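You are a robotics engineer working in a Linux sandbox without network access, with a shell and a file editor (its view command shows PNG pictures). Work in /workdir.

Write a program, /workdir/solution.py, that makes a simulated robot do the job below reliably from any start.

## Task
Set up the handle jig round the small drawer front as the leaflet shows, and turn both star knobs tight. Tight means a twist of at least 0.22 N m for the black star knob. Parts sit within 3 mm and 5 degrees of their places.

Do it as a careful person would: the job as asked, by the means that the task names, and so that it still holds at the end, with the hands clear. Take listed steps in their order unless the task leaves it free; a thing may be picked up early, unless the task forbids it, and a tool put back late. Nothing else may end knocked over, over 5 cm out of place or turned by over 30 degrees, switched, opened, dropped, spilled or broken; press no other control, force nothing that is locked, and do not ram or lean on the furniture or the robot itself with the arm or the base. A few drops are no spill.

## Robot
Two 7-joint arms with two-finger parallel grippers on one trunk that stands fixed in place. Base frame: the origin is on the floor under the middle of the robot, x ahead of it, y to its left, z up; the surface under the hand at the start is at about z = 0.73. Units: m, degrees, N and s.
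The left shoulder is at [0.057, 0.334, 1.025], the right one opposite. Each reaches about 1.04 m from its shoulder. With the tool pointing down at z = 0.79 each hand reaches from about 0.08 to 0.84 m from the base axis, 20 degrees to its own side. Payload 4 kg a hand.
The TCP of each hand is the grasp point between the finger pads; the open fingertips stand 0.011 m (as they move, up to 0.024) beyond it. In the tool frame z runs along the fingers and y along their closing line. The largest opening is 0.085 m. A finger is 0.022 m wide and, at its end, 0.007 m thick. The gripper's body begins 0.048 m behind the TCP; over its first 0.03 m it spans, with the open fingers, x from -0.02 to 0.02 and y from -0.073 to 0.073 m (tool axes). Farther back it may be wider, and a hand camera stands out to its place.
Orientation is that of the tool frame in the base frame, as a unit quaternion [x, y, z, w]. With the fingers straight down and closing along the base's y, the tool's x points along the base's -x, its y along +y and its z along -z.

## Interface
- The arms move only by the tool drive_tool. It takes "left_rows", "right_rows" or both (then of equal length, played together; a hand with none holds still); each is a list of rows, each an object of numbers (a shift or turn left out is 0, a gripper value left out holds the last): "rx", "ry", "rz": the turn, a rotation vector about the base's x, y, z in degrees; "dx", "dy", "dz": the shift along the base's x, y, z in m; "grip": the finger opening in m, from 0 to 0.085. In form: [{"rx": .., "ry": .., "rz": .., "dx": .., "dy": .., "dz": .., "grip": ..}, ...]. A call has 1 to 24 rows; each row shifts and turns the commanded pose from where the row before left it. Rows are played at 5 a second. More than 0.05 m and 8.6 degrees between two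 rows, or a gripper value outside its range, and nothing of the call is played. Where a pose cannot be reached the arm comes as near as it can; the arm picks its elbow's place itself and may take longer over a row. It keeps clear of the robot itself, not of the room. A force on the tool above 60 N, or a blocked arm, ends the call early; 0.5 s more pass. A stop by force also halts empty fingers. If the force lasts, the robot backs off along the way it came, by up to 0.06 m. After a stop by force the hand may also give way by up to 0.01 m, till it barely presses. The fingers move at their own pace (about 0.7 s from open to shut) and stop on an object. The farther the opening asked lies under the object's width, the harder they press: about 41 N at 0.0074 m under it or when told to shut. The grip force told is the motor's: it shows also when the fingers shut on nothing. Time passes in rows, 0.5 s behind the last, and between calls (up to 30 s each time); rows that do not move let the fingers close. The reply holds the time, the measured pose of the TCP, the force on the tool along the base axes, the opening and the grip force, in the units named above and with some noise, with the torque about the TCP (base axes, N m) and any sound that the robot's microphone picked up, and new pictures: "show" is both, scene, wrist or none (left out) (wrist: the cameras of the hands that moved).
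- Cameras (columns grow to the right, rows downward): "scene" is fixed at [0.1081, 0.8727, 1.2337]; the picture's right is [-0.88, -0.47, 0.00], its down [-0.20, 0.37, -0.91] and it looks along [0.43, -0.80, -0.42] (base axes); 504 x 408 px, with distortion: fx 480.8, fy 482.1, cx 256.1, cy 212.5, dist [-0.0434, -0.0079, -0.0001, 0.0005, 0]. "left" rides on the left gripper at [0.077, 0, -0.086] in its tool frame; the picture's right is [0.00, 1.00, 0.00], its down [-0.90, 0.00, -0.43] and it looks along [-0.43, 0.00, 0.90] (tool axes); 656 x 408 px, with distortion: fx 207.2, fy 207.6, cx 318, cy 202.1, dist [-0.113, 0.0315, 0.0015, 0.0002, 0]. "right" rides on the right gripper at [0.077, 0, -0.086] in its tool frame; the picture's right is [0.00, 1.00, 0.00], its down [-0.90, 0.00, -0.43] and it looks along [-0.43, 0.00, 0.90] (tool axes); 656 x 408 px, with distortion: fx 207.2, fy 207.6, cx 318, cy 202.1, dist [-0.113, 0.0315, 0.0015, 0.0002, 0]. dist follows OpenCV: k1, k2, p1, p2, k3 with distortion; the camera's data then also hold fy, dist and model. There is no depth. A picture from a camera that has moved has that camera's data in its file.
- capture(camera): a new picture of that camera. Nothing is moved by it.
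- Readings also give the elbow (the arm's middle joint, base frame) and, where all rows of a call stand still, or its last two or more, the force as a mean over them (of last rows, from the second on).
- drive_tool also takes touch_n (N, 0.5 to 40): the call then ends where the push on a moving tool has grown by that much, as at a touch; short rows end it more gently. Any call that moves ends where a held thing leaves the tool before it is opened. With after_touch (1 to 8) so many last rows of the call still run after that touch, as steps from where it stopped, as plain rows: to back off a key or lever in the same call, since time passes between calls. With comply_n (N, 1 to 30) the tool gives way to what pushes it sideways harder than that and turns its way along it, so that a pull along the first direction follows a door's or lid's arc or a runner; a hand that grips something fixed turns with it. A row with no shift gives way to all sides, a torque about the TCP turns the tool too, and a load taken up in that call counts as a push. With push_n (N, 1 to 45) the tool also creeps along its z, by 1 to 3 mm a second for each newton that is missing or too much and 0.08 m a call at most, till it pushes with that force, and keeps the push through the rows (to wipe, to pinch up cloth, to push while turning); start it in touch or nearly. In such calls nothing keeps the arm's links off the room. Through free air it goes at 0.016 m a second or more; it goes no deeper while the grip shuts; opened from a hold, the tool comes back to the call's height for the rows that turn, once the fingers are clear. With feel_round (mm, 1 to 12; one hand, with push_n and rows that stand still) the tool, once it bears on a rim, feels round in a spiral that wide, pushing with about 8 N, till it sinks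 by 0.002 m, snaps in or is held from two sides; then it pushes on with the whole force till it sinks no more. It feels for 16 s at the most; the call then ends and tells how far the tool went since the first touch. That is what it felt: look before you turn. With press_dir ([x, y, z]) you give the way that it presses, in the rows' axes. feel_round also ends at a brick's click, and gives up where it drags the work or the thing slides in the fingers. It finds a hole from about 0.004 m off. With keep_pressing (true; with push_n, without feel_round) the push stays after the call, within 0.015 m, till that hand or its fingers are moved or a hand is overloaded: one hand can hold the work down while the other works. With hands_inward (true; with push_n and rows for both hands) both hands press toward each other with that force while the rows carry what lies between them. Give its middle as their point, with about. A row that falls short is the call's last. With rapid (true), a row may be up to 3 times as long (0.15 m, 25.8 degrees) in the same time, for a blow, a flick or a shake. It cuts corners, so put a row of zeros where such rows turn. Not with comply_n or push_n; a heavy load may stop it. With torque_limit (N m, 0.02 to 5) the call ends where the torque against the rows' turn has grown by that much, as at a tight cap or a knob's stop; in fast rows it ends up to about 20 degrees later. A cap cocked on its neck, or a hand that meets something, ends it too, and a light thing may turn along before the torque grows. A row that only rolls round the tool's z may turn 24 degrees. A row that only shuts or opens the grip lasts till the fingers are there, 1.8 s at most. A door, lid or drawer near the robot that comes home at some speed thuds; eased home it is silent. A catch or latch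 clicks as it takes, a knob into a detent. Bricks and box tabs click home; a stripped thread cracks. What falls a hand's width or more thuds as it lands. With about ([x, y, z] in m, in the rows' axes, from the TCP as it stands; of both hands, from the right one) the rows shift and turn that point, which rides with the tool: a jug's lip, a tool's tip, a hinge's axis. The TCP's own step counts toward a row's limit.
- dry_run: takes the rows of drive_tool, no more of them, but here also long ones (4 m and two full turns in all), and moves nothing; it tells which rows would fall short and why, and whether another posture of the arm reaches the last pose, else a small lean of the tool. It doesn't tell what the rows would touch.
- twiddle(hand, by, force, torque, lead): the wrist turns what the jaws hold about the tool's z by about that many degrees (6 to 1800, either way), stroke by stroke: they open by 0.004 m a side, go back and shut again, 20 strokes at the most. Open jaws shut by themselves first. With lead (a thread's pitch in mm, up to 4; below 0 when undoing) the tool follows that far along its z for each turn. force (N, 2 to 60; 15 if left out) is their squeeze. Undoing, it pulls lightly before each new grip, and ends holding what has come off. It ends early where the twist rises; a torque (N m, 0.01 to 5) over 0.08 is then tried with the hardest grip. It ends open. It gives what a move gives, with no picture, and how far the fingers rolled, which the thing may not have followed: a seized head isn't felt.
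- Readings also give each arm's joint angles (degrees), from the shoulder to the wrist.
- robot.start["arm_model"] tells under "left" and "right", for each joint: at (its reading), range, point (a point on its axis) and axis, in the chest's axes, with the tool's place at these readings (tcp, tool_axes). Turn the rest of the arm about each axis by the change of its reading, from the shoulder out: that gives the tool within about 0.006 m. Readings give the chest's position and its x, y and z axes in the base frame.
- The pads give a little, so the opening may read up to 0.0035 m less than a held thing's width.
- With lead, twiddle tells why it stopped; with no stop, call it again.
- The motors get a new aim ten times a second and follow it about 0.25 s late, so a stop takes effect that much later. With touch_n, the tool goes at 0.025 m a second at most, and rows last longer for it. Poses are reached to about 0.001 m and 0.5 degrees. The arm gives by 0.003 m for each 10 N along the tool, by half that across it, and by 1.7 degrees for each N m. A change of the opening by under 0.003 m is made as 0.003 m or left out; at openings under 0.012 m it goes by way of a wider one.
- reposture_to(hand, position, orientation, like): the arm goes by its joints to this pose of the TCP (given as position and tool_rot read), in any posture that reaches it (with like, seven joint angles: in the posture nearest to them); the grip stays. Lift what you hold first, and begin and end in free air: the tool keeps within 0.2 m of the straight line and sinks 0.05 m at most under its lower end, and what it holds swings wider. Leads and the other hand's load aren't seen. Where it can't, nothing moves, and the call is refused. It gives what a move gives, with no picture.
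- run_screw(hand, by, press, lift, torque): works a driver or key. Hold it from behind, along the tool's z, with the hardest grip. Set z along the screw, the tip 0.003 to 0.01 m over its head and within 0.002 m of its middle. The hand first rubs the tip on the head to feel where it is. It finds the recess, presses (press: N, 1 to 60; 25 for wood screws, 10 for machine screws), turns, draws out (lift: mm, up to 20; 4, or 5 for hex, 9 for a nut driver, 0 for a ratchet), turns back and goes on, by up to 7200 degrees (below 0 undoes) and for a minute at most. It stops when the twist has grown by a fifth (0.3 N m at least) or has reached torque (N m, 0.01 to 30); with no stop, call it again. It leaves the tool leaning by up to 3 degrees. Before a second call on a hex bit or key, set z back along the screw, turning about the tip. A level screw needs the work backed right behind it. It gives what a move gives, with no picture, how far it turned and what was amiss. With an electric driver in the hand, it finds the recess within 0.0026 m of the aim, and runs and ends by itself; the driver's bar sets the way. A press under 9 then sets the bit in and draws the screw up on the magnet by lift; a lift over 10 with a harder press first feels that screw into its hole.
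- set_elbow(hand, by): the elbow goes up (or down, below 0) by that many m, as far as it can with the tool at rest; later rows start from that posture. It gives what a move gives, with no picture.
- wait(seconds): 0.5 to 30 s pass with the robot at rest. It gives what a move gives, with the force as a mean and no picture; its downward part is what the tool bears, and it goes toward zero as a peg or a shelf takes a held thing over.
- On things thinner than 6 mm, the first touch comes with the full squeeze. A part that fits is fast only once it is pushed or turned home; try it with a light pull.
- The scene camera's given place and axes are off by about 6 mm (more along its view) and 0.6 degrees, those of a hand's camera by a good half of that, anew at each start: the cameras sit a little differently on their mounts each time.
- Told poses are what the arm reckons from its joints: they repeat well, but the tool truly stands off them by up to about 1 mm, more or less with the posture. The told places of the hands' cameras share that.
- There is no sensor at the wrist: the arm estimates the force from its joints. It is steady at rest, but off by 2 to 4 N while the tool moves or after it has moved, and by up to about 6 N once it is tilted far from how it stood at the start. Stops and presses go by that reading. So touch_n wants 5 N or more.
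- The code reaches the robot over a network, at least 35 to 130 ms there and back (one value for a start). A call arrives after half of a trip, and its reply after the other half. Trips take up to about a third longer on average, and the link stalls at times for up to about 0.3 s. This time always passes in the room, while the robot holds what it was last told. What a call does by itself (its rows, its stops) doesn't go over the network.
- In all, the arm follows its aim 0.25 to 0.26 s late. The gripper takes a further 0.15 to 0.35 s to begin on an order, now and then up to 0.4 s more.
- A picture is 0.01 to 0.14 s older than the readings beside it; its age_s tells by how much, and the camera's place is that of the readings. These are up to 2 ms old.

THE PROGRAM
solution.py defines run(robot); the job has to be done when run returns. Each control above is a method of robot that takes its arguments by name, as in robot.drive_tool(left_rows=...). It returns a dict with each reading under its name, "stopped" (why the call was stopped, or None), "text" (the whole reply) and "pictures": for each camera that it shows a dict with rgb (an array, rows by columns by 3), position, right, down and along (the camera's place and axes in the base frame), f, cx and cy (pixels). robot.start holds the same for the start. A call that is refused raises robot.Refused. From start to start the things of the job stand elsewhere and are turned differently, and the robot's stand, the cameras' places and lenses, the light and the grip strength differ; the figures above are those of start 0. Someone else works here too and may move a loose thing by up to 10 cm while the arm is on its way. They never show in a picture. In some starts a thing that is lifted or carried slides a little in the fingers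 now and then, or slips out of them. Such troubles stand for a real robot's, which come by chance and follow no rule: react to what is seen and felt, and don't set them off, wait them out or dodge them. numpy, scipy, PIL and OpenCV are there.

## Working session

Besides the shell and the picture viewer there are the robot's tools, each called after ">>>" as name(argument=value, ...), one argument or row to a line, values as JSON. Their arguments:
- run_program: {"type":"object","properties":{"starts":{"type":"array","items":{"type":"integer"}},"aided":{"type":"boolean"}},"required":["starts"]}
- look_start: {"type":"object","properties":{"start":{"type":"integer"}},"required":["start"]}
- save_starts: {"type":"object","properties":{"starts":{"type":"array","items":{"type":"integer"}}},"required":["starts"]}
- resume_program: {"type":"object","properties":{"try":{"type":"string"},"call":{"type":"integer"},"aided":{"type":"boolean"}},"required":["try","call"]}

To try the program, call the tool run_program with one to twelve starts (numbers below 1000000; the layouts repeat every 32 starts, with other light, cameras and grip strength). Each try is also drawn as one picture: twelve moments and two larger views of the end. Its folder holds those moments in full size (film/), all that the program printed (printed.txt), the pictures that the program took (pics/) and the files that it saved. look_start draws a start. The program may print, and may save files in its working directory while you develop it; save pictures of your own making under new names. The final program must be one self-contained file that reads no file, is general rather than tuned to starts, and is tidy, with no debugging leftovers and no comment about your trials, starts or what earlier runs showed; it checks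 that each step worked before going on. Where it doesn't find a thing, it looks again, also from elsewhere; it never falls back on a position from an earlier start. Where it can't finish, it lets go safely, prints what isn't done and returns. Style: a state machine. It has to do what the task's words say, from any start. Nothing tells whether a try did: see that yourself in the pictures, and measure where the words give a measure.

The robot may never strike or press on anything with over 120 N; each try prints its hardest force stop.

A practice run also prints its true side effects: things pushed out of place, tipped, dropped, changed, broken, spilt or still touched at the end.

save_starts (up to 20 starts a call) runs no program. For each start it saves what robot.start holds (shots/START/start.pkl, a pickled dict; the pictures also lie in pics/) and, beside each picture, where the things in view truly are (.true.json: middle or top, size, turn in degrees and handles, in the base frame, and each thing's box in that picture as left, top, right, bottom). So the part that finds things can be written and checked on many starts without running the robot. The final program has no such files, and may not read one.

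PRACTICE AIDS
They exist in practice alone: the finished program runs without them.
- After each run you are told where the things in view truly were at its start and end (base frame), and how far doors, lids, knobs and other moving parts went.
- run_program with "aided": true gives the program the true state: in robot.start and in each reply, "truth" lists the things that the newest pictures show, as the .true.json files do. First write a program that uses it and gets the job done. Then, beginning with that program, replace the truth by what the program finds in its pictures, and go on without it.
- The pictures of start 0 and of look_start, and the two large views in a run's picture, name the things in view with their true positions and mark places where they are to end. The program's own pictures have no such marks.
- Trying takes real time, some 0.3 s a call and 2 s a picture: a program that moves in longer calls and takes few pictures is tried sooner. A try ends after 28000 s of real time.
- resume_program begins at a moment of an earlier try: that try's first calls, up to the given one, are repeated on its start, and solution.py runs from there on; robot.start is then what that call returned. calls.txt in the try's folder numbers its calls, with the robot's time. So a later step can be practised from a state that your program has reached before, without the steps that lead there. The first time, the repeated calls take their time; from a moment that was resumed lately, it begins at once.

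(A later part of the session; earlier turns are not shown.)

View /workdir/runs/016_start1/film.png

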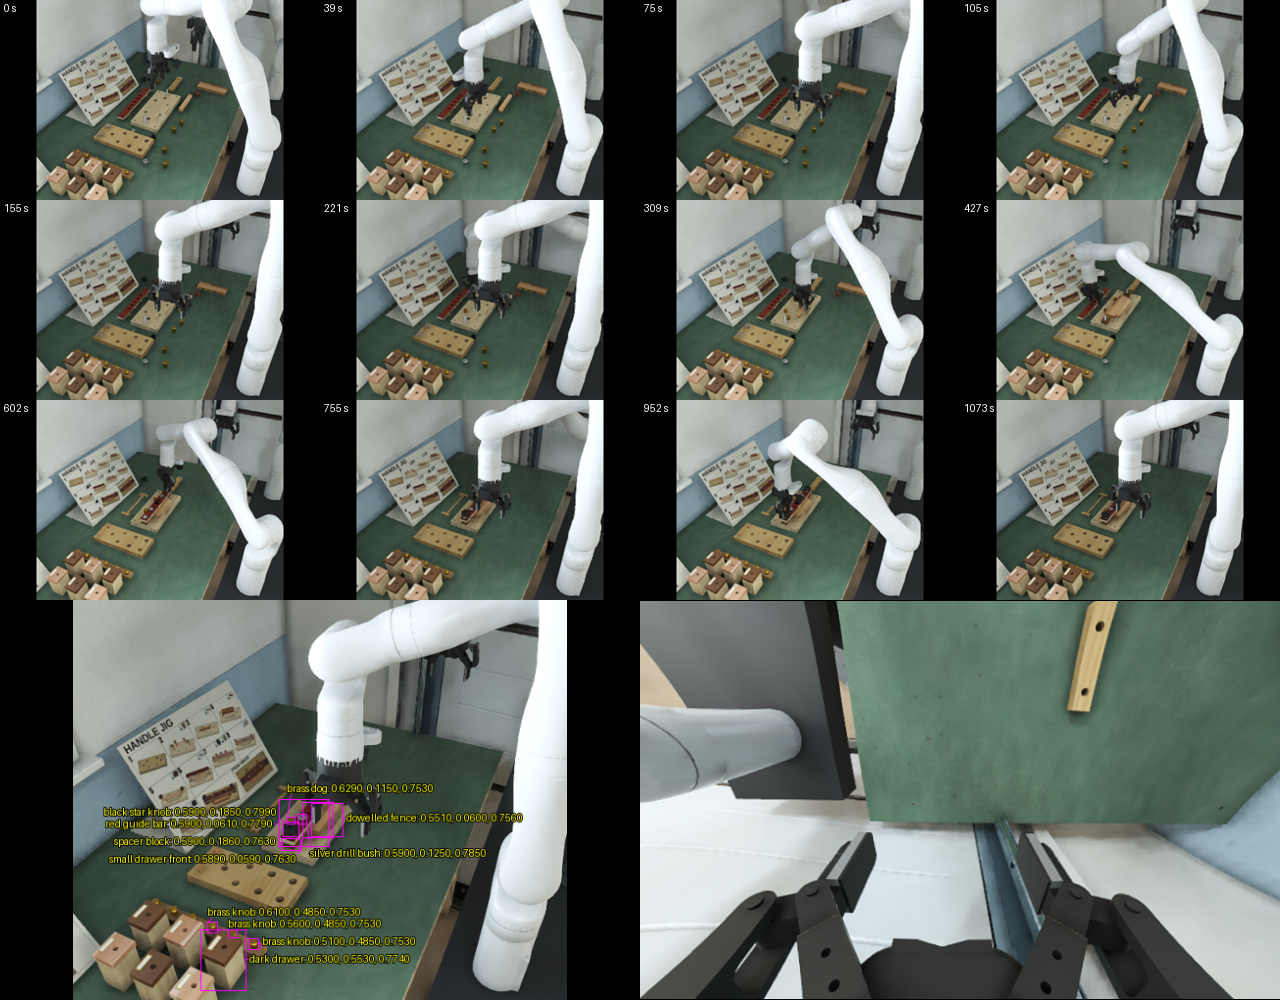

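```bash
cd /workdir && cat src/10_geometry.py src/15_kit.py src/20_view.py src/30_fit.py
```

```text
from dataclasses import dataclass
from functools import cache, cached_property
from itertools import islice, product

import cv2
import numpy as np
from scipy.spatial.transform import Rotation

MM = 0.001
UP = np.array([0.0, 0.0, 1.0])
FINGERS_DOWN = np.diag([-1.0, 1.0, -1.0])


# ---------------------------------------------------------------------------------------------- geometry

def unit(v):
    return v / (np.linalg.norm(v, axis=-1, keepdims=True) + 1e-12)


def pose(position=(0, 0, 0), rotation=np.eye(3)):
    T = np.eye(4)
    T[:3, :3], T[:3, 3] = rotation, position
    return T


def euler(yaw=0.0, pitch=0.0, roll=0.0):
    return Rotation.from_euler('ZYX', [yaw, pitch, roll], degrees=True).as_matrix()


def spin(rotation_vector):
    return cv2.Rodrigues(np.asarray(rotation_vector, float))[0]


def shifted(T, shift):
    return pose(T[:3, 3] + shift, T[:3, :3])


def apply(T, points):
    return np.asarray(points) @ T[:3, :3].T + T[:3, 3]


def carried(poses, points):
    """The points as each of many poses carries them: [pose, point, axis]."""
    return np.einsum('nij,pj->npi', poses[:, :3, :3], points, optimize=True) + poses[:, None, :3, 3]


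def inverse(T):
    return pose(-T[:3, :3].T @ T[:3, 3], T[:3, :3].T)


def between(T, other, share):
    turn = Rotation.from_matrix(other[:3, :3] @ T[:3, :3].T).as_rotvec()
    return pose(T[:3, 3] + share * (other - T)[:3, 3], spin(share * turn) @ T[:3, :3])


def angle_between(a, b):
    return np.degrees(np.arccos(np.clip(np.sum(unit(a) * unit(b), axis=-1), -1, 1)))


def turn_between(T, other):
    return np.degrees(Rotation.from_matrix(T[:3, :3].T @ other[:3, :3]).magnitude())


def tool_pose(position, yaw, pitch=0.0, roll=0.0):
    """Fingers down at zero angles; a positive pitch raises the hand's camera."""
    return pose(position, euler(yaw, pitch, roll) @ FINGERS_DOWN)


def tool_angles(T):
    """How a tool is leant from straight down (a rotation vector's x and y) and its yaw before that, in degrees."""
    lean = unit(np.cross(-UP, T[:3, 2])) * angle_between(-UP, T[:3, 2])
    level = spin(np.radians(-lean)) @ T[:3, :3] @ FINGERS_DOWN
    return np.r_[lean[:2], np.degrees(np.arctan2(level[1, 0], level[0, 0]))]


# ---------------------------------------------------------------------------------------------- the kit (sizes in mm)

def circle(radius, x=0.0, y=0.0, lobes=0, swell=0.0, corners=32):
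    turn = np.arange(corners) * 2 * np.pi / corners
    return (radius + swell * np.cos(lobes * turn))[:, None] * np.c_[-np.sin(turn), np.cos(turn)] + [x, y]


def rectangle(width, length):
    return np.array([[1, -1], [1, 1], [-1, 1], [-1, -1]]) * [width / 2, length / 2]


class Prism:
    """An outline drawn out along z: its corners, its bounding planes and points along its edges."""

    def __init__(self, outline, bottom, top, bevel=0.0, hole=False):
        outline, bottom, top, bevel = np.asarray(outline) * MM, bottom * MM, top * MM, bevel * MM
        ring = np.c_[outline, np.zeros(len(outline))]
        self.corners = np.vstack([ring + bottom * UP, ring + top * UP])
        sides = np.roll(ring, -1, axis=0) - ring
        outward = unit(np.cross(sides, UP))
        self.planes = np.vstack([outward, UP, -UP])
        self.offsets = (self.corners @ self.planes.T).max(axis=0)
        outward = -outward if hole else outward
        edges = []
        for index, (corner, side, normal) in enumerate(zip(ring, sides, outward)):
            count = int(np.clip(np.linalg.norm(side) / 0.003, 1, 24))
            for share in (np.arange(count) + 0.5) / count:
                for level, face in ((top, UP), (bottom, -UP)):
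                    point = corner + share * side + level * UP - 0.3 * bevel * (face + normal)
                    edges.append(np.r_[point, unit(side), face, normal, hole])
            if not hole:
                for level in np.arange(bottom + 0.002, top - 0.0015, 0.0025):
                    edges.append(np.r_[corner + level * UP, UP, outward[index - 1], normal, hole])
        self.edges = np.array(edges)

    def crossing(self, eye, points):
        """Where the lines from an eye through points enter it, as shares of the way; inf if they miss it."""
        rate = (points - eye) @ self.planes.T
        share = (self.offsets - 0.0002 - self.planes @ eye) / np.where(np.abs(rate) < 1e-12, 1e-12, rate)
        enter = np.where(rate < 0, share, -np.inf).max(axis=1)
        return np.where(enter < np.where(rate >= 0, share, np.inf).min(axis=1), enter, np.inf)


class Kind:
    """A sort of thing. Its frame lies in its middle, z up as it sits in the jig, y along its length.

    rests: the angles about y at which it can lie still; fold: its symmetry about z (0 if round);
    flips: whether it is the same upside down; depth: how far below its top the fingertips take it;
    drop: from how far above its seat it may be let go.
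    """

    def __init__(self, name, material, prisms, holes=(), rests=(0,), fold=0, flips=False, depth=0.0, drop=0.0):
        self.name, self.material, self.prisms = name, material, prisms
        self.rests, self.fold, self.flips, self.depth, self.drop = rests, fold, flips, depth * MM, drop * MM
        self.corners = np.vstack([prism.corners for prism in prisms])
        self.size = np.ptp(self.corners, axis=0)
        self.radius = np.linalg.norm(self.corners, axis=1).max()
        self.long = self.size[1] > 0.1
        self.across = np.eye(3)[0 if self.long else 1]
        self.width = self.size @ self.across
        self.edges = np.vstack([prism.edges for prism in (*prisms, *holes)])
        self.edge_owner = np.concatenate([np.full(len(prism.edges), n) for n, prism in enumerate((*prisms, *holes))])

    def bottom(self, T):
        return apply(T, self.corners)[:, 2].min()

    def twins(self, T, like=None):
        """The poses that look the same as this one. Those of a round thing begin with x upward, or as in another pose."""
        if self.fold == 0:
            first = (UP if like is None else like[:3, 0]) @ T[:3, :3]
            T = T @ pose(rotation=euler(np.degrees(np.arctan2(first[1], first[0]))))
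        count = self.fold or 24
        return np.array([T @ pose(rotation=euler(360 * n / count, over)) for n in range(count) for over in (0, 180)[:1 + self.flips]])


def bore(radius, half_height, x=0.0, y=0.0):
    return Prism(circle(radius, x, y, corners=16), -half_height, half_height, hole=True)


def bush(name, material, bore_radius):
    return Kind(name, material, [Prism(circle(10.2), -0.5, 11.5, 0.5), Prism(circle(6.6), -11.5, -0.5, 0.5)],
                [bore(bore_radius, 11.5)], rests=(0, 180, 90), depth=9.5)


DOG_HOLES = [(38.5, -54.5), (38.5, 54.5), (0, -95.5), (0, 95.5)]
FENCE_X, DOWELS, STUDS, BUSH_PITCH = -38.5, (-45, 45), (-125, 125), 32

BASE = Kind('base', 'wood', [Prism(rectangle(144, 300), -12, 12)],
            [bore(8.9, 12, x, y) for x, y in DOG_HOLES] + [bore(5.9, 12, FENCE_X, y) for y in DOWELS]
            + [bore(3.5, 12, x, y) for x in (-56, 56) for y in (-135, 135)], fold=1)
RACK = Kind('rack', 'wood', [Prism(rectangle(110, 260), -12, 12)], fold=2)
STAND = Kind('fence stand', 'wood', [Prism(rectangle(30, 150), -8.5, 8.5)], [bore(5.9, 8.5, 0, y) for y in DOWELS], fold=2)
STUD = Kind('stud', 'silver', [Prism(circle(4), -21.5, 21.5)])
DOG = Kind('brass dog', 'brass', [Prism(circle(10), 1.2, 16.8, 1.2), Prism(circle(7.6), -16.8, 1.2, 1)],
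           rests=(0, 180, 83), depth=12.5)
FENCE = Kind('fence', 'beech', [Prism(rectangle(20, 140), -2.5, 15.5)]
             + [Prism(circle(4.7, 0, y, corners=16), -15.5, -2.5, 1) for y in DOWELS], rests=(0, 180, 90), fold=2, depth=13)
FRONT = Kind('drawer front', 'beech', [Prism(rectangle(56, 170), -9, 9)], rests=(0, 90), fold=2, flips=True, depth=6, drop=8)
SPACER = Kind('spacer block', 'brown', [Prism(rectangle(32, 32), -9.5, 9.5, 1)], [bore(4.7, 9.5)],
              rests=(0, 90), fold=4, flips=True, depth=14)
BAR = Kind('guide bar', 'red', [Prism(rectangle(40, 290), -6, 6, 1)],
           [bore(4.5, 6, 0, y) for y in STUDS] + [bore(7.4, 6, 0, n * BUSH_PITCH) for n in range(-2, 3)], fold=2, depth=10, drop=3)
BLACK_BUSH = bush('black bush', 'black', 4)
SILVER_BUSH = bush('silver bush', 'silver', 2.3)
WASHER = Kind('washer', 'silver', [Prism(circle(12), -2, 2, 0.5)], [bore(4.8, 2)], flips=True, depth=5, drop=6)
KNOB = Kind('star knob', 'black', [Prism(circle(18.5, lobes=5, swell=1.7, corners=40), -3, 10.5, 1.5), Prism(circle(9.3), -10.5, -3)],
            [bore(4.3, 10.5)], rests=(0, 180, 90), fold=5, depth=13)


class Body:
    """A thing in the room, and how well the pictures bore it out."""

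    def __init__(self, kind, T, score=0.0):
        self.kind, self.T, self.score = kind, T, score

    @property
    def position(self):
        return self.T[:3, 3]

    @property
    def upright(self):
        return self.T[2, 2] > 0.8 or (self.kind.flips and self.T[2, 2] < -0.8)


class Slot:
    """A place in the jig: the leaflet's step, the thing's pose in the base's frame, and how far it slides in.

    aim: how far off its middle the thing is put, within its play, to leave room for the drawer front.
    seen: the pose, also in the base's frame, in which the thing has been seen to sit there.
    """

    def __init__(self, step, kind, place, travel, aim=(0, 0)):
        self.step, self.kind, self.local, self.travel = step, kind, pose(np.array(place) * MM), travel * MM
        self.aim, self.seen = np.r_[aim, 0] * MM, None

    def fits(self, seen):
        """Whether a pose in the base's frame lies within 3 mm and 5 degrees of this place."""
        turned = angle_between(seen[:3, 2], UP) if self.kind.fold in (0, 5) else turn_between(seen, self.local)
        return np.linalg.norm(seen[:3, 3] - self.local[:3, 3]) < 0.003 and turned < 5


def leaflet():
    return ([Slot(2, DOG, (x, y, 10.8), 18, (0.4, 0) if x else (0, np.sign(y) * 0.4)) for x, y in DOG_HOLES]
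            + [Slot(3, FENCE, (FENCE_X, 0, 14.5), 13, (-0.4, 0)), Slot(4, FRONT, (0, 0, 21), 18)]
            + [Slot(5, SPACER, (0, y, 21.5), 43) for y in STUDS] + [Slot(6, BAR, (0, 0, 37), 24)]
            + [Slot(7, SILVER_BUSH if n else BLACK_BUSH, (0, n * BUSH_PITCH, 43.5), 11) for n in (0, -2, 2)]
            + [Slot(8, WASHER, (0, y, 45), 12) for y in STUDS] + [Slot(9, KNOB, (0, y, 64.1), 1.4) for y in STUDS])


# ---------------------------------------------------------------------------------------------- pictures

def tip_reach(gap):
    """How far the fingertips stand beyond the TCP at an opening."""
    return np.interp(gap, [0.02, 0.03, 0.04, 0.056, 0.066, 0.085], [0.0241, 0.0235, 0.0221, 0.0196, 0.0173, 0.0107])


def finger_sections(gap):
    """One finger from its tip back to the palm, as sections: half width, inner y, outer y, z (tool axes)."""
    inner, tip = gap / 2, tip_reach(gap)
    return np.array([[0.011, inner, inner + 0.008, tip], [0.011, inner, inner + 0.011, tip - 0.006],
                     [0.011, inner, inner + 0.015, tip - 0.036], [0.0195, inner, inner + 0.016, tip - 0.039],
                     [0.0195, inner, inner + 0.032, tip - 0.046], [0.02, 0.0, max(inner + 0.032, 0.062), -0.064],
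                     [0.038, 0.0, 0.055 + 0.2 * gap, -0.075]])


def ramp(value, zero, one):
    return np.clip((value - zero) / (one - zero), 0, 1)


def table_colour(rgb):
    """The usual colour of the green table top in a picture."""
    pixels = rgb[:rgb.shape[0] // 2].reshape(-1, 3).astype(float)
    red, green, blue = pixels.T
    greenish = (green > 1.12 * red) & (green > 0.95 * blue) & (green > 30)
    return np.median(pixels[greenish], axis=0) if greenish.sum() > 3000 else np.full(3, np.nan)


def materials(rgb, table):
    """How much each pixel looks like each material (0..255), judged by its colour beside that of the table."""
    tint = np.log((cv2.GaussianBlur(rgb.astype(np.float32), (0, 0), 0.7) + 3) / (table + 3).astype(np.float32))
    light = tint[..., 1]
    red, blue = tint[..., 0] - light, tint[..., 2] - light

    def near(first, last, spread):
        (r0, b0), (r1, b1) = first, last
        share = np.clip(((red - r0) * (r1 - r0) + (blue - b0) * (b1 - b0)) / ((r1 - r0) ** 2 + (b1 - b0) ** 2), 0, 1)
        return ramp(np.hypot(red - r0 - share * (r1 - r0), blue - b0 - share * (b1 - b0)), 1.5 * spread, 0.5 * spread)

    scores = {
        'table': ramp(red - 0.25 * np.minimum(-blue, 0.2), 0.13, 0.07) * ramp(blue, -0.3, -0.2) * ramp(blue, 0.17, 0.11)
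        * ramp(light, -1.5, -1.1),
        'shadow': ramp(light, -0.9, -1.2) * ramp(red, 0.3, 0.2),
        'brass': ramp(-blue - 0.8 * np.maximum(red - 0.45, 0), 0.38, 0.58) * ramp(light, -1.2, -0.8),
        'silver': near((0.17, 0.13), (0.23, 0.19), 0.085) * ramp(light, -0.55, -0.25),
        'black': near((0.16, 0.13), (0.25, 0.22), 0.12) * ramp(light, -0.15, -0.45),
        'brown': near((0.38, 0.1), (0.72, -0.25), 0.13) * ramp(light, 0.45, 0.2),
        'wood': near((0.3, 0.0), (0.52, -0.26), 0.12) * ramp(light, -0.3, 0.1),
        'red': ramp(red + 1.5 * np.clip(blue, -0.4, 0.15), 0.6, 0.85)}
    scores['beech'] = scores['wood'] * ramp(red - 0.5 * blue, 0.33, 0.45)
    return {name: (255 * score).astype(np.uint8) for name, score in scores.items()}


class View:
    """One picture of a hand's camera, with the corrections known for that camera."""

    def __init__(self, picture, hand, tool, gap):
        self.rgb = np.ascontiguousarray(picture['rgb'], np.uint8)
        self.hand, self.tool, self.gap = hand, tool, gap
        self.told = pose(picture['position'], np.array([picture['right'], picture['down'], picture['along']]).T)
        self.focal = np.array([picture['f'], picture.get('fy', picture['f'])])
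        self.centre = np.array([picture['cx'], picture['cy']])
        self.dist = np.array(picture.get('dist', np.zeros(5)), float)
        self.mask_mount = self.mask = None

    @property
    def camera(self):
        return self.told @ self.hand.mount

    @cached_property
    def material(self):
        return materials(self.rgb, self.hand.table_colour)

    @property
    def clear(self):
        """255 where the picture shows the room, 0 where it shows the hand itself or is too near its rim."""
        if self.mask_mount is not self.hand.mount:
            covered = np.zeros(self.rgb.shape[:2], np.uint8)
            sections = finger_sections(self.gap)
            for side in (-1, 1):
                rims = [[(x, side * y, z) for x in (-half, half) for y in (inner, outer)] for half, inner, outer, z in sections]
                for near, far in zip(rims, rims[1:]):
                    fill_hull(covered, self.project(apply(self.tool, near + far)))
            covered = cv2.dilate(covered, np.ones((3, 3)), iterations=1 if self.hand.calibrated else 14)
            covered[:3], covered[-45:], covered[:, :3], covered[:, -3:] = 1, 1, 1, 1
            self.mask_mount, self.mask = self.hand.mount, np.where(covered, 0, 255).astype(np.uint8)
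        return self.mask

    def pixels(self, local):
        """Pixel places of points in the camera's frame; far outside the picture for points it cannot see."""
        depth = np.maximum(local[..., 2], 1e-4)
        x, y = local[..., 0] / depth, local[..., 1] / depth
        k1, k2, p1, p2, k3 = self.dist.tolist()
        r2 = np.minimum(x * x + y * y, 9.0)
        radial = 1 + r2 * (k1 + r2 * (k2 + r2 * k3))
        u = x * radial + 2 * p1 * x * y + p2 * (r2 + 2 * x * x)
        v = y * radial + p1 * (r2 + 2 * y * y) + 2 * p2 * x * y
        return np.stack([u * float(self.focal[0]) + float(self.centre[0]),
                         v * float(self.focal[1]) + float(self.centre[1])], axis=-1)

    def project(self, points):
        return self.pixels(apply(inverse(self.camera), points))

    def sees(self, points):
        return sample(self.clear, self.project(np.reshape(points, (1, -1, 3))))[0] > 250


def sample(image, pixels):
    """An image's values at a 2-d array of pixel places; zero outside it."""
    return cv2.remap(image, np.clip(pixels, -9, 9999).astype(np.float32), None, cv2.INTER_LINEAR)


def fill_hull(image, points, value=1):
    hull = cv2.convexHull(np.round(np.clip(points, -2000, 3000) * 8).astype(np.int32))
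    cv2.fillConvexPoly(image, hull, value, shift=3)


# ---------------------------------------------------------------------------------------------- fitting things to pictures

CONTRAST = np.array([[2.0, 0.0, 0.33], [-2.0, -1.5, 0.34], [0.0, 1.5, 0.33]], np.float32)


def hidden(eye, points, bodies):
    """Which points lie behind one of these bodies."""
    behind = np.zeros(len(points), bool)
    way = points - eye
    for body in bodies:
        share = np.clip(way @ (body.position - eye) / np.sum(way * way, axis=1), 0, 1)
        if np.any(np.linalg.norm(eye + share[:, None] * way - body.position, axis=1) < body.kind.radius):
            back = inverse(body.T)
            for prism in body.kind.prisms:
                behind |= prism.crossing(apply(back, eye), apply(back, points)) < 0.995
    return behind


def visible_edges(kind, T, view, others):
    """Edge points of a thing that a picture should show: points, outward directions, which are outline, which holes."""
    eye = apply(inverse(T), view.camera[:3, 3])
    point, tangent, first, second, hole = np.split(kind.edges, [3, 6, 9, 12], axis=1)
    hole, sight = hole[:, 0] > 0, unit(eye - point)
    facing_first, facing_second = np.sum(sight * first, axis=1), np.sum(sight * second, axis=1)
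    rim, shows_first, shows_second = tangent[:, 2] == 0, facing_first > 0, facing_second > 0
    outline = ~hole & (shows_first != shows_second)
    crease = ~hole & rim & (facing_first > 0.15) & (facing_second > 0.15) & (kind.material not in ('black', 'silver'))
    if kind.material == 'silver':
        # Bright steel mirrors the table in its sides: only the faces that look upward stand out.
        shows_first, shows_second = shows_first & (first @ T[2, :3] > 0.2), shows_second & (second @ T[2, :3] > 0.2)
        outline = ~hole & (shows_first != shows_second) & (rim | outline)
    chosen = np.flatnonzero(outline | crease | (hole & shows_first & (facing_first > 0.45)))
    seen, outline = np.ones(len(chosen), bool), outline[chosen]
    for number, prism in enumerate(kind.prisms if len(kind.prisms) > 1 else ()):
        share = np.where(kind.edge_owner[chosen] == number, np.inf, prism.crossing(eye, point[chosen]))
        seen &= share > 0.999
        outline &= np.isinf(share)
    world = apply(T, point[chosen])
    if len(chosen):
        seen &= view.sees(world) & ~hidden(view.camera[:3, 3], world, others)
    chosen = chosen[seen]
    outward = unit(np.cross(sight[chosen], tangent[chosen]))
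    away = np.where(shows_first[chosen, None], second[chosen], first[chosen])
    outward *= np.sign(np.sum(outward * away, axis=1))[:, None]
    return world[seen], tangent[chosen] @ T[:3, :3].T, outward @ T[:3, :3].T, outline[seen], hole[chosen]


class Trace:
    """The edges of a thing as found in one picture, searched for within some pixels of where they should be."""

    def __init__(self, kind, T, view, reach, others=()):
        self.view = view
        self.points, tangent, outward, self.outline, hole = visible_edges(kind, T, view, others)
        count, self.worth = len(self.points), np.where(self.outline, 1.0, 0.6)
        self.weight, self.miss, self.slope = np.zeros(count), np.zeros(count), np.zeros((count, 3))
        if count == 0:
            return
        pixel = view.project(self.points)
        motion = (view.project(self.points[:, None] + 1e-5 * np.eye(3)) - pixel[:, None]) / 1e-5
        normal = unit(np.einsum('ni,nij->nj', tangent, motion))[:, ::-1] * [1, -1]
        normal *= np.sign(np.einsum('ni,nij,nj->n', outward, motion, normal))[:, None]
        self.slope = np.einsum('nij,nj->ni', motion, normal)
        offsets = np.arange(-reach - 3, reach + 3.1, 0.5)
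        line = pixel[:, None] + offsets[:, None] * normal[:, None]
        beside = 0.7 * normal[:, None, ::-1] * [1, -1]
        colour = sum(sample(view.rgb, line + n * beside).astype(np.float32) for n in (-1, 0, 1)) / 3
        step = (colour[:, 4:] + colour[:, 3:-1] - colour[:, 1:-3] - colour[:, :-4]) / 2
        steepness = np.linalg.norm(step @ CONTRAST, axis=2)
        steepness = np.where(hole[:, None], np.maximum(-step.mean(axis=2), 0), steepness)
        contrast = (steepness / (colour[:, 2:-2].mean(axis=2) + 25))[:, 4:-4]
        own = sample(view.material[kind.material], line) / 255.0
        inside, outside = (own[:, :-12] + own[:, 2:-10]) / 2, (own[:, 10:-2] + own[:, 12:]) / 2
        quality = ramp(contrast, 0.015, 0.16) ** 0.7 * (0.25 + 0.75 * inside)
        quality *= np.where(self.outline[:, None], 1 - 0.6 * outside, 1) * (sample(view.clear, line)[:, 6:-6] > 250)
        before, here, after = steepness[:, 3:-5], steepness[:, 4:-4], steepness[:, 5:-3]
        quality *= (here >= before) & (here > after)
        merit = quality * (1 + contrast) * np.exp(-0.5 * (offsets[6:-6] / (0.8 * reach)) ** 2)
        best = np.arange(count), merit.argmax(axis=1)
        bend = np.minimum(before[best] - 2 * here[best] + after[best], -1e-6)
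        self.miss = offsets[6:-6][best[1]] + 0.25 * np.clip((before[best] - after[best]) / bend, -1, 1)
        self.weight = quality[best] * self.worth

    def jacobian(self, T):
        """How the misses answer to a shift of the thing and a turn about its middle."""
        return np.c_[self.slope, np.cross(self.points - T[:3, 3], self.slope)]


def robust(weight, miss, reach):
    return weight / (1 + (miss / (0.25 * reach)) ** 2) / (0.3 * reach) ** 2


def fit(kind, T, views, slack, others=(), reaches=(6, 4, 3, 2, 2), axes=np.eye(3)):
    """The pose near T that suits the pictures best. slack: how far it may be off (mm and degrees, along axes)."""
    frame = np.kron(np.eye(2), axes)
    stiffness = frame @ np.diag((np.asarray(slack) * np.repeat([MM, np.pi / 180], 3)) ** -2.0) @ frame.T
    moved = np.zeros(6)
    for reach in reaches:
        traces = [Trace(kind, T, view, reach, others) for view in views]
        jacobian = np.vstack([trace.jacobian(T) for trace in traces])
        miss, weight = (np.concatenate([getattr(trace, name) for trace in traces]) for name in ('miss', 'weight'))
        step = np.zeros(6)
        for _ in range(4):
            weighted = jacobian.T * robust(weight, miss - jacobian @ step, reach)
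            step = np.linalg.solve(weighted @ jacobian + stiffness, weighted @ miss - stiffness @ moved)
        moved += step
        T = pose(T[:3, 3] + step[:3], spin(step[3:]) @ T[:3, :3])
    return T


def edge_match(kind, T, views, others=()):
    """The share of a thing's edges that the pictures bear out."""
    traces = [Trace(kind, T, view, 2, others) for view in views]
    found = sum(np.sum(np.minimum(2 * trace.weight, trace.worth) * np.exp(-0.5 * (trace.miss / 0.8) ** 2)) for trace in traces)
    return found / (sum(trace.worth.sum() for trace in traces) + 10)


def area_match(kind, T, views, others=()):
    """How well a thing's own colour fills its shape in the pictures, and keeps out of the rim round it (-1..1)."""
    inside, outside = [], []
    for view in views:
        shapes = [apply(T, prism.corners) for prism in kind.prisms]
        if kind.material == 'silver':
            shapes = [corners[np.argsort(corners[:, 2])[len(corners) // 2:]] for corners in shapes]
        shapes = [view.project(corners) for corners in shapes]
        low = np.clip(np.vstack(shapes).min(axis=0) - 5, 0, view.rgb.shape[1::-1]).astype(int)
        high = np.clip(np.vstack(shapes).max(axis=0) + 6, 0, view.rgb.shape[1::-1]).astype(int)
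        if np.any(high <= low):
            continue
        window = slice(low[1], high[1]), slice(low[0], high[0])
        own, clear = view.material[kind.material][window], view.clear[window].copy()
        covered = np.zeros_like(clear)
        for shape in shapes:
            fill_hull(covered, shape - low)
        inside.append(own[(covered > 0) & (clear > 0)])
        outside.append(own[(cv2.dilate(covered, np.ones((7, 7))) > covered) & (clear > 0)])
    inside, outside = (np.concatenate([*values, np.zeros(5)]).mean() / 255 for values in (inside, outside))
    return inside - outside


def calibrate(hand, base, views, others=()):
    """Fits the base's pose and the way that a hand's camera sits on its mount. Returns the pose as that hand sees it."""
    stiffness = np.diag(np.r_[0.02, 0.02, 0.0005, 0.001, 0.001, 0.1, np.full(3, 0.005), np.full(3, 0.01)] ** -2.0)
    moved = np.zeros(12)
    for reach in (10, 8, 6, 4, 3, 2, 2, 2):
        traces = [Trace(BASE, base, view, reach, others) for view in views]
        step = np.zeros(12)
        wobbles = [np.zeros(3) for _ in traces]
        for _ in range(4):
            matrix, vector, parts = stiffness.copy(), -stiffness @ moved, []
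            for trace, wobble in zip(traces, wobbles):
                camera = trace.view.camera
                turned = np.c_[trace.slope, np.cross(trace.points - camera[:3, 3], trace.slope)]
                jacobian = np.c_[trace.jacobian(base), -turned @ np.kron(np.eye(2), camera[:3, :3])]
                weight = robust(trace.weight, trace.miss - jacobian @ step - trace.slope @ wobble, reach)
                # The arm stands a little off its told pose, differently in each posture.
                absorb = np.linalg.solve(trace.slope.T * weight @ trace.slope + np.eye(3) / 0.0003 ** 2, trace.slope.T * weight)
                weighted = jacobian.T * weight - jacobian.T * weight @ trace.slope @ absorb
                matrix, vector = matrix + weighted @ jacobian, vector + weighted @ trace.miss
                parts.append((absorb, trace.miss, jacobian))
            step = np.linalg.solve(matrix, vector)
            wobbles = [absorb @ (miss - jacobian @ step) for absorb, miss, jacobian in parts]
        moved += step
        base = pose(base[:3, 3] + step[:3], spin(step[3:6]) @ base[:3, :3])
        hand.mount = hand.mount @ pose(step[6:9], spin(step[9:]))
    hand.calibrated = True
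    return base
```

```bash
cd /workdir && cat src/40_find.py src/45_bench.py src/50_hand.py
```

```text
# ---------------------------------------------------------------------------------------------- finding things

TABLE_Z, TALL = 0.730, 1.5
CELL = 0.002
MAP_ORIGIN, MAP_SHAPE = np.array([0.16, -0.68]), (440, 680)
ROBOT_SIDE = 56


def lay_out(views, pictures, z):
    """Lays one grey picture of each view on the map at a height: their mean (0..1), with near, steep views counting most."""
    total, weights = np.zeros((2, *MAP_SHAPE), np.float32)
    for view, picture in zip(views, pictures):
        eye = view.camera[:3, 3]
        low, high = (np.clip((eye[:2] + way * (eye[2] - z) - MAP_ORIGIN) // (4 * CELL), 0, np.array(MAP_SHAPE) // 4).astype(int)
                     for way in (-1.5, 1.5))
        x, y = np.meshgrid(*[MAP_ORIGIN[n] + CELL * (4 * np.arange(low[n], high[n]) + 1.5) for n in (0, 1)], indexing='ij')
        points = np.dstack([x, y, np.full_like(x, z)])
        distance = np.linalg.norm(points - eye, axis=-1)
        pixels, weight = (cv2.resize(coarse.astype(np.float32), None, fx=4, fy=4) for coarse in
                          (view.project(points), ramp((eye[2] - z) / distance, 0.55, 1) / distance ** 2))
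        window = slice(4 * low[0], 4 * high[0]), slice(4 * low[1], 4 * high[1])
        weights[window] += weight * sample(view.clear, pixels)
        total[window] += weight * sample(np.minimum(picture, view.clear), pixels)
    return total / (weights + 300)


def footprint(kind, T, origin=MAP_ORIGIN, shape=MAP_SHAPE):
    covered = np.zeros(shape, np.uint8)
    for prism in kind.prisms:
        fill_hull(covered, ((apply(T, prism.corners)[:, :2] - origin) / CELL)[:, ::-1])
    return covered


def grown(mask, cells):
    return cv2.dilate(mask, cv2.getStructuringElement(cv2.MORPH_ELLIPSE, (2 * cells + 1,) * 2))


def resting(kind, place, heading, rest, support):
    T = pose(rotation=euler(heading, rest))
    return shifted(T, np.r_[place[:2], support - kind.bottom(T)])


def settled(kind, T):
    """A pose made level, and put down on the table, where it is near enough to that to be so."""
    for rest in (*kind.rests, *(180 - rest for rest in kind.rests if kind.flips)):
        upward = euler(0, rest)[2] * (np.sign(T[2, 0]) * -1 if rest % 180 and kind.fold in (2, 4) else 1)
        if rest % 180 and kind.fold in (0, 5):
            upward = np.r_[unit(T[2, :2]) * np.sin(np.radians(rest)), np.cos(np.radians(rest))]
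        if angle_between(T[:3, :3] @ upward, UP) < 5:
            T = pose(T[:3, 3], spin(np.cross(T[:3, :3] @ upward, UP)) @ T[:3, :3])
            gap = TABLE_Z - kind.bottom(T)
            return shifted(T, gap * UP) if abs(gap) < 0.0025 else T
    return T


def sightings(kind, rest, support, views, taken):
    """Where the map of a thing's colour best shows its shape, if it rests in that way at that height: rough poses."""
    level = support + 1.6 * resting(kind, (0, 0), 0, rest, 0)[2, 3]
    plan = lay_out(views, [view.material[kind.material] for view in views], level) * (taken == 0)
    half = int(kind.radius / CELL) + 5
    span = 180 if rest else 360 / max(kind.fold, 2) if kind.fold else 1
    best, best_heading = np.zeros((2, *MAP_SHAPE), np.float32)
    for heading in np.linspace(0, span, int(np.ceil(span / np.clip(np.degrees(0.006 / kind.radius), 3, 20))), endpoint=False):
        inner = footprint(kind, pose(rotation=euler(heading, rest)), -half * CELL, (2 * half + 1,) * 2).astype(np.float32)
        ring = grown(inner, 4) - grown(inner, 1)
        answer = cv2.filter2D(plan, -1, inner / inner.sum() - 0.8 * ring / ring.sum(), borderType=cv2.BORDER_CONSTANT)
        best_heading[answer > best] = heading
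        best = np.maximum(best, answer)
    while best.max() > 0.12:
        cell = np.unravel_index(best.argmax(), MAP_SHAPE)
        T = resting(kind, MAP_ORIGIN + CELL * np.array(cell), best_heading[cell], rest, support)
        best[grown(footprint(kind, T), 3) > 0] = 0
        yield T


def best_views(views, point, count):
    near = sorted((view for view in views if view.sees(point)[0]), key=lambda view: np.linalg.norm(view.camera[:3, 3] - point))
    return near[:count]


def likeness(kind, T, views, others):
    return 0.7 * edge_match(kind, T, views, others) + 0.3 * area_match(kind, T, views, others)


def identify(kind, rough, views, others):
    """Fits a thing near a rough pose, trying it either way up or either way round. Returns the best as a body."""
    views, best = best_views(views, rough[:3, 3], 6), Body(kind, rough)
    guesses = [rough]
    if rough[2, 2] < 0.7:
        guesses = [pose(rough[:3, 3], euler(turn) @ rough[:3, :3]) for turn in ((0, 180) if kind.long else range(0, 360, 30))]
    elif 180 in kind.rests or kind.fold == 1:
        guesses.append(rough @ pose(rotation=euler(180) if kind.fold == 1 else euler(0, 180)))
    for guess in guesses if views else ():
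        T = fit(kind, guess, views, [8, 8, 1.5, 1, 1, 15], others)
        score = likeness(kind, T, views, others)
        if 180 in kind.rests and not kind.long:
            score -= 0.2 * ramp(abs(T[2, 3] - guess[2, 3]), 0.0015, 0.008)
        if score > best.score:
            best = Body(kind, settled(kind, T), score)
    return best


def overlap(body, other):
    """Whether the core of one body lies inside another."""
    core = np.outer([-0.3, 0, 0.3], [0, body.kind.size[1], 0]) + 0.1 * body.kind.size[2] * UP
    core = apply(inverse(other.T) @ body.T, core)
    return any(np.all(core @ prism.planes.T < prism.offsets, axis=1).any() for prism in other.kind.prisms)


def search(kind, count, views, known, clearing):
    """Finds up to so many things of a kind, on the table or on other things, besides those that are known."""
    taken = np.zeros(MAP_SHAPE, np.uint8)
    for body in known:
        if body.kind.material == kind.material or (body.kind is RACK and kind.long):
            taken |= grown(footprint(body.kind, body.T), 1)

    def stands_free(T):
        inner = footprint(kind, T)
        return clearing[grown(inner, 7) > grown(inner, 3)].mean() > 0.45

    candidates, found = [], []
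    supports = {WASHER: (34, 0, 24, 42, 55), BAR: (6, 24, 42, 55)}.get(kind, (0, 24, 12, 42, 55) if kind.depth else (0,))
    for support, rest in product(supports, [rest for rest in kind.rests if rest != 180]):
        if sum(body.score > 0.58 for body in found) == count:
            break
        spots = filter(stands_free, islice(sightings(kind, rest, TABLE_Z + support * MM, views, taken), 30))
        candidates += [identify(kind, rough, views, known) for rough in islice(spots, count + 2)]
        found = []
        for body in sorted(candidates, key=lambda body: -body.score):
            if body.score > 0.45 and len(found) < count and not any(overlap(body, other) for other in known + found):
                found.append(body)
    return found


def find_base(views):
    """The base, as well as it can be told before the cameras are calibrated; None if it is not seen."""
    spots = islice(sightings(BASE, 0, TABLE_Z, views, np.zeros(MAP_SHAPE)), 1)
    guesses = [T @ pose(rotation=euler(turn)) for T in spots for turn in (0, 180)]
    near = best_views(views, guesses[0][:3, 3], 8) if guesses else []
    scores = [np.mean([likeness(BASE, fit(BASE, T, [view], [8, 8, 3, 1, 1, 3], reaches=(10, 6, 4, 2)), [view], ()) for view in near])
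              for T in guesses if near]
    return Body(BASE, guesses[int(np.argmax(scores))], max(scores)) if scores and max(scores) > 0.5 else None


def fit_held(kind, T, view, slack):
    """The pose of a part between the fingers, which is T unless it has slid or swung there; and how well it shows."""
    firm = np.r_[3, 2 if kind is KNOB else 0.7, 0.7 * slack, 0.3, 0.3, 8 if kind is KNOB else 1]
    best = fit(kind, T, [view], firm, axes=view.tool[:3, :3])
    score = likeness(kind, best, [view], ())
    return best, score


def explained(view, bodies):
    """255 where a picture shows the table, deep shadow or one of these bodies."""
    known = np.zeros(view.rgb.shape[:2], np.uint8)
    for body in bodies:
        for prism in body.kind.prisms:
            corners = apply(inverse(view.camera) @ body.T, prism.corners)
            if corners[:, 2].min() > 0.01:
                fill_hull(known, view.pixels(corners), 255)
    return np.maximum(np.maximum(grown(known, 3), view.material['table']), view.material['shadow'])


def open_table(views, bodies):
    """Where nothing but these bodies stands on the table."""
    return lay_out(views, [explained(view, bodies) for view in views], TABLE_Z + 0.004) > 0.35


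def ground_map(views, bodies):
    """How high the things other than these bodies may stand on the table: the lowest level seen to be empty."""
    empty = [explained(view, bodies) for view in views]
    height = np.full(MAP_SHAPE, TALL, np.float32)
    for z in TABLE_Z + np.array([100, 80, 66, 54, 44, 36, 28, 20, 12]) * MM:
        height[lay_out(views, empty, z) > 0.1] = z
    height[open_table(views, bodies)] = TABLE_Z
    height = cv2.morphologyEx(height, cv2.MORPH_OPEN, np.ones((3, 3)))
    height[cv2.morphologyEx((height == TALL).astype(np.uint8), cv2.MORPH_CLOSE, np.ones((13, 13))) > 0] = TALL
    height[:ROBOT_SIDE] = TABLE_Z
    return height


# ---------------------------------------------------------------------------------------------- what is known of the bench

class Bench:
    """The base with what sits in it, the fixtures, the loose parts and the height of everything else."""

    def __init__(self, base):
        self.base, self.slots = base, leaflet()
        self.fixtures, self.loose = [], []
        self.ground = np.full(MAP_SHAPE, TABLE_Z, np.float32)

    def jig(self):
        studs = [Body(STUD, self.base.T @ pose([0, y * MM, 0.0335])) for y in STUDS]
        return [self.base] + studs + [Body(slot.kind, self.base.T @ slot.seen) for slot in self.slots if slot.seen is not None]

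    def bodies(self, without=None):
        return [body for body in self.jig() + self.fixtures + self.loose if body is not without]

    def open_slots(self):
        """The empty places of the leaflet's next step."""
        empty = [slot for slot in self.slots if slot.seen is None]
        return [slot for slot in empty if slot.step == empty[0].step]

    def survey(self, views):
        """Finds the fixtures and every part that is not yet in the jig."""
        self.loose = []
        clearing = open_table(views, self.bodies())
        self.fixtures = self.fixtures or search(RACK, 1, views, self.bodies(), clearing)
        for kind in (BAR, FRONT, FENCE, STAND, KNOB, SPACER, DOG, WASHER, SILVER_BUSH, BLACK_BUSH):
            if kind is not STAND:
                missing = sum(slot.kind is kind and slot.seen is None for slot in self.slots)
                self.loose += search(kind, missing, views, self.bodies(), clearing)
                continue
            if not any(body.kind is STAND for body in self.fixtures):
                raised = [body for body in self.loose if body.kind is FENCE and 0.002 < FENCE.bottom(body.T) - TABLE_Z < 0.007]
                self.fixtures += ([Body(STAND, shifted(body.T, -0.011 * UP)) for body in raised]
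                                  or search(STAND, 1, views, self.bodies(), clearing))
            clearing = open_table(views, self.bodies())
        self.ground = ground_map(views, self.bodies())

    def refit(self, body, views, also=()):
        """Fits a body's place and heading anew."""
        slack = [3, 3, 0.2, 0.05, 0.05, 1 if body.kind.long else 8]
        body.T = fit(body.kind, body.T, views, slack, self.bodies(without=body) + list(also))

    def refresh(self, view, part):
        """Measures a part and its neighbours in a close picture. False if one of them is no longer there."""
        eye = view.camera[:3, 3]
        for body in [self.base] + self.fixtures + self.loose:
            others = self.bodies(without=body)
            if body not in self.loose:
                if np.linalg.norm(body.position - part.position) < body.kind.radius + 0.04:
                    self.refit(body, [view])
            elif body is part or (np.linalg.norm(body.position - part.position) < body.kind.radius + 0.12
                                  and view.sees(apply(body.T, body.kind.corners)).mean() > 0.7
                                  and not hidden(eye, body.position[None], others)[0]):
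                self.refit(body, [view])
                body.score = likeness(body.kind, body.T, [view], others)
                if body.score < (0.33 if body is part else 0.15):
                    return False
        return True

    def locate(self, slot, view, held):
        """Where a slot is, as measured in one picture."""
        self.refit(self.base, [view], [held])
        place = self.base.T @ shifted(slot.local, slot.aim)
        if slot.step == 7:
            bar = next(body for body in self.jig() if body.kind is BAR)
            others = [body for body in self.jig() if body.kind is not BAR] + [held]
            bar = fit(BAR, bar.T, [view], [0.7, 0.7, 0.2, 0.05, 0.05, 0.2], others, reaches=(3, 2, 2))
            place[:2, 3] = apply(bar, slot.local[:3, 3] * [1, 1, 0])[:2]
        return place

    def measure(self, slot, views):
        """The pose of the part that should sit in a slot, and how well it shows."""
        kind, others = slot.kind, self.bodies()
        guesses = [self.base.T @ slot.local @ pose(rotation=euler(turn)) for turn in (range(0, 72, 12) if kind is KNOB else [0])]
        poses = [fit(kind, T, views, [2, 2, 1.5, 1, 1, 5], others, reaches=(5, 3, 2, 2)) for T in guesses]
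        return max(((T, likeness(kind, T, views, others)) for T in poses), key=lambda pair: pair[1])

    def confirm(self, slot, views, least_score):
        """Whether the pictures show a part sitting in a slot as it should; if so, it is noted there."""
        T, score = self.measure(slot, views)
        if score > least_score and slot.fits(inverse(self.base.T) @ T):
            slot.seen = inverse(self.base.T) @ T
        return slot.seen is not None

    def take(self, body):
        """Forgets a part that has been picked up; whatever it stood on stays."""
        self.loose.remove(body)
        covered = footprint(body.kind, body.T) > 0
        if body.kind.bottom(body.T) > TABLE_Z + 0.007:
            self.ground[covered] = np.maximum(self.ground[covered], body.kind.bottom(body.T))

    def relief(self, without=None):
        height = cv2.resize(self.ground, None, fx=2, fy=2, interpolation=cv2.INTER_NEAREST)
        shapes = [apply(body.T, prism.corners) for body in self.bodies(without) for prism in body.kind.prisms]
        drawn = np.zeros_like(height)
        for corners in sorted(shapes, key=lambda corners: corners[:, 2].max()):
            fill_hull(drawn, ((corners[:, :2] - MAP_ORIGIN) / MM + 0.5)[:, ::-1], corners[:, 2].max())
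        return Relief(np.maximum(height, drawn))


class Relief:
    """The height of everything on the table, mm by mm, and the same spread sideways by 3, 6 and 12 mm."""

    def __init__(self, height):
        self.maps = [height]
        for cells in (3, 3, 6):
            self.maps.append(grown(self.maps[-1], cells))

    def intrusion(self, poses, points):
        """How deep points that ride with each pose sink into each of the maps at most: [pose, map]."""
        world = carried(poses, points)
        x, y = (np.clip((world[..., n] - MAP_ORIGIN[n]) / MM + 1, 0, self.maps[0].shape[n] - 1).astype(int) for n in (0, 1))
        return np.stack([(height[x, y] - world[..., 2]).max(axis=1) for height in self.maps], axis=1)

    def free_spots(self, radius, count):
        """The roomiest places on the table that both hands reach well."""
        room = cv2.distanceTransform((self.maps[0] < TABLE_Z + 0.002).astype(np.uint8), cv2.DIST_L2, 5) * MM
        x, y = (MAP_ORIGIN[n] + MM * index for n, index in enumerate(np.indices(room.shape, sparse=True)))
        merit = np.minimum(room, radius + 0.07) - 0.1 * np.hypot(x - 0.42, y)
        merit[(room < radius + 0.015) | (x < 0.31 + radius) | (x > 0.55) | (np.abs(y) > 0.25)] = -1
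        spots = []
        while len(spots) < count and merit.max() > -1:
            spots.append(MAP_ORIGIN + MM * np.array(np.unravel_index(merit.argmax(), merit.shape)))
            merit[np.hypot(x - spots[-1][0], y - spots[-1][1]) < 0.05] = -1
        return spots


# ---------------------------------------------------------------------------------------------- arms

UPPER_ARM, FOREARM, WRIST_TO_TCP = 0.421, 0.314, 0.3095
OPEN = 0.085


def wrist_of(T):
    return T[..., :3, 3] - WRIST_TO_TCP * T[..., :3, 2]


class Hand:
    """One arm: its readings and the moves that it makes.

    aim: the pose that the tool has been told to hold; balked: tool poses at which it has failed.
    """

    def __init__(self, robot, name):
        self.robot, self.name = robot, name
        self.side = 1 if name == 'left' else -1
        self.shoulder = np.array([0.06, 0.33 * self.side, 1.025])
        self.home = tool_pose([0.38, 0.36 * self.side, 1.02], 90 * self.side)
        self.mount, self.calibrated, self.table_colour = np.eye(4), False, None
        self.reply, self.balked = robot.start, []
        self.aim = self.tool

    def reading(self, name):
        return np.array(self.reply[f'{self.name}_{name}'], float)

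    @property
    def tool(self):
        return pose(self.reading('position'), Rotation.from_quat(self.reading('tool_rot')).as_matrix())

    @property
    def gap(self):
        return float(self.reading('finger_gap'))

    def posture(self, T):
        """Shoulder-to-wrist distance, wrist bend and wrist roll (0..360) with the elbow up, for tool poses."""
        along, span = T[..., :3, 2], wrist_of(T) - self.shoulder
        length = np.linalg.norm(span, axis=-1)
        line = unit(span)
        upward = unit(UP - line * line[..., 2:])
        cosine = np.clip((length ** 2 + FOREARM ** 2 - UPPER_ARM ** 2) / (2 * length * FOREARM), -1, 1)[..., None]
        forearm = line * cosine - upward * np.sqrt(1 - cosine ** 2)
        hinge = unit(np.cross(forearm, along))
        roll = np.degrees(np.arctan2(-np.sum(hinge * T[..., :3, 0], -1), np.sum(hinge * T[..., :3, 1], -1)))
        return length, angle_between(forearm, along), (self.side * roll) % 360

    def ease(self, T):
        """Above zero where the arm reaches a tool pose, clear of the other at its home; one or more if in comfort."""
        length, bend, roll = self.posture(T)
        apart = np.minimum(*(np.linalg.norm(point[..., :2] - self.home[:2, 3] * [1, -1], axis=-1)
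                             for point in (T[..., :3, 3], wrist_of(T))))
        return np.min([(0.729 - length) / 0.03, (length - 0.27) / 0.03, (bend - 16) / 15, (112 - bend) / 10,
                       (roll - 18) / 20, (342 - roll) / 20, (apart - 0.22) / 0.05], axis=0)

    def line(self, start, end, step):
        """Tool poses from one pose to another, turning the way round that keeps the wrist off its stop."""
        first, last = tool_angles(start), tool_angles(end)
        short = (last[2] - first[2] + 180) % 360 - 180
        ways = []
        for turn in (short, short - 360 * np.sign(short)):
            change = np.r_[(last - first)[:2], turn]
            count = int(max(1, np.ceil(np.linalg.norm(end[:3, 3] - start[:3, 3]) / step),
                            np.ceil((np.linalg.norm(change[:2]) + abs(turn)) / 7.0)))
            share = np.arange(count + 1)[:, None] / count
            lean, yaw = (Rotation.from_rotvec((first + share * change) * part, degrees=True) for part in (1 - UP, UP))
            way = np.tile(np.eye(4), (count + 1, 1, 1))
            way[:, :3, 3] = start[:3, 3] + share * (end[:3, 3] - start[:3, 3])
            way[:, :3, :3] = (lean * yaw).as_matrix() @ FINGERS_DOWN
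            if np.abs(np.diff(self.posture(way)[2])).max() < 180:
                return list(way[1:])
            ways.append(way)
        return list(ways[0][1:])

    def lines(self, stops, step):
        return [T for start, end in zip(stops, stops[1:]) if not np.allclose(start, end, atol=1e-5)
                for T in self.line(start, end, step)]

    def call(self, control, **arguments):
        self.reply = getattr(self.robot, control)(hand=self.name, **arguments)
        self.aim = self.tool

    def drive(self, way, grip=None, **options):
        """Plays tool poses as the rows of one call. False if it was stopped or fell short."""
        rows = []
        for last, T in zip([self.aim, *way], way):
            turn = Rotation.from_matrix(T[:3, :3] @ last[:3, :3].T).as_rotvec(degrees=True)
            row = dict(zip(('dx', 'dy', 'dz', 'rx', 'ry', 'rz'), np.r_[T[:3, 3] - last[:3, 3], turn].tolist()))
            rows.append(row if grip is None else dict(row, grip=float(grip)))
        self.reply = self.robot.drive_tool(**{f'{self.name}_rows': rows}, **options)
        tool, end = self.tool, way[-1]
        arrived = not self.reply['stopped'] and np.linalg.norm((tool - end)[:3, 3]) < 0.006 and turn_between(tool, end) < 3
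        # The tool trembles round its aim, so one reading says little about where the aim truly is.
        self.aim = between(end, tool, 0.2) if arrived and 'push_n' not in options else tool
        return arrived

    def move(self, *stops, step=0.04, **options):
        """Goes through poses along straight lines, minding the elbow on the way. False if it did not get there."""
        way = self.lines([self.aim, *stops], step) or [self.aim]
        while way:
            leaning = np.cumsum([angle_between(a[:3, 2], b[:3, 2]) + 0.2 * turn_between(a, b) for a, b in zip([self.aim, *way], way)])
            count = int(np.clip(np.sum(0.0025 * leaning < 0.45 - self.side * self.reading('elbow')[1]), 2, 24))
            stretch, way = way[:count], way[count:]
            if not self.drive(stretch, **options):
                return False
            if leaning[len(stretch) - 1] > 1:
                self.tuck_elbow()
        return True

    def tuck_elbow(self):
        """Raises an elbow that has swung out to the side, where it could meet the room."""
        elbow = self.reading('elbow')
        swing = (elbow - self.shoulder) @ unit(np.cross(UP, wrist_of(self.tool) - self.shoulder))
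        if self.side * elbow[1] > 0.385 and self.side * swing > 0.035:
            self.call('set_elbow', by=0.2)

    def rise(self, height, step=0.015, **options):
        return self.move(shifted(self.aim, height * UP), step=step, **options)

    def set_fingers(self, gap):
        self.drive([self.aim] * 2, grip=gap)

    def look(self):
        self.drive([self.aim], show='wrist')
        return View(self.reply['pictures'][self.name], self, self.tool, self.gap)

    def reposture(self, T):
        """Goes to a pose by the joints, with the elbow up and the wrist unflipped."""
        self.call('reposture_to', position=T[:3, 3].tolist(), orientation=Rotation.from_matrix(T[:3, :3]).as_quat().tolist(),
                  like=[0, 25, 0, 95, 0, 60, 90])
```

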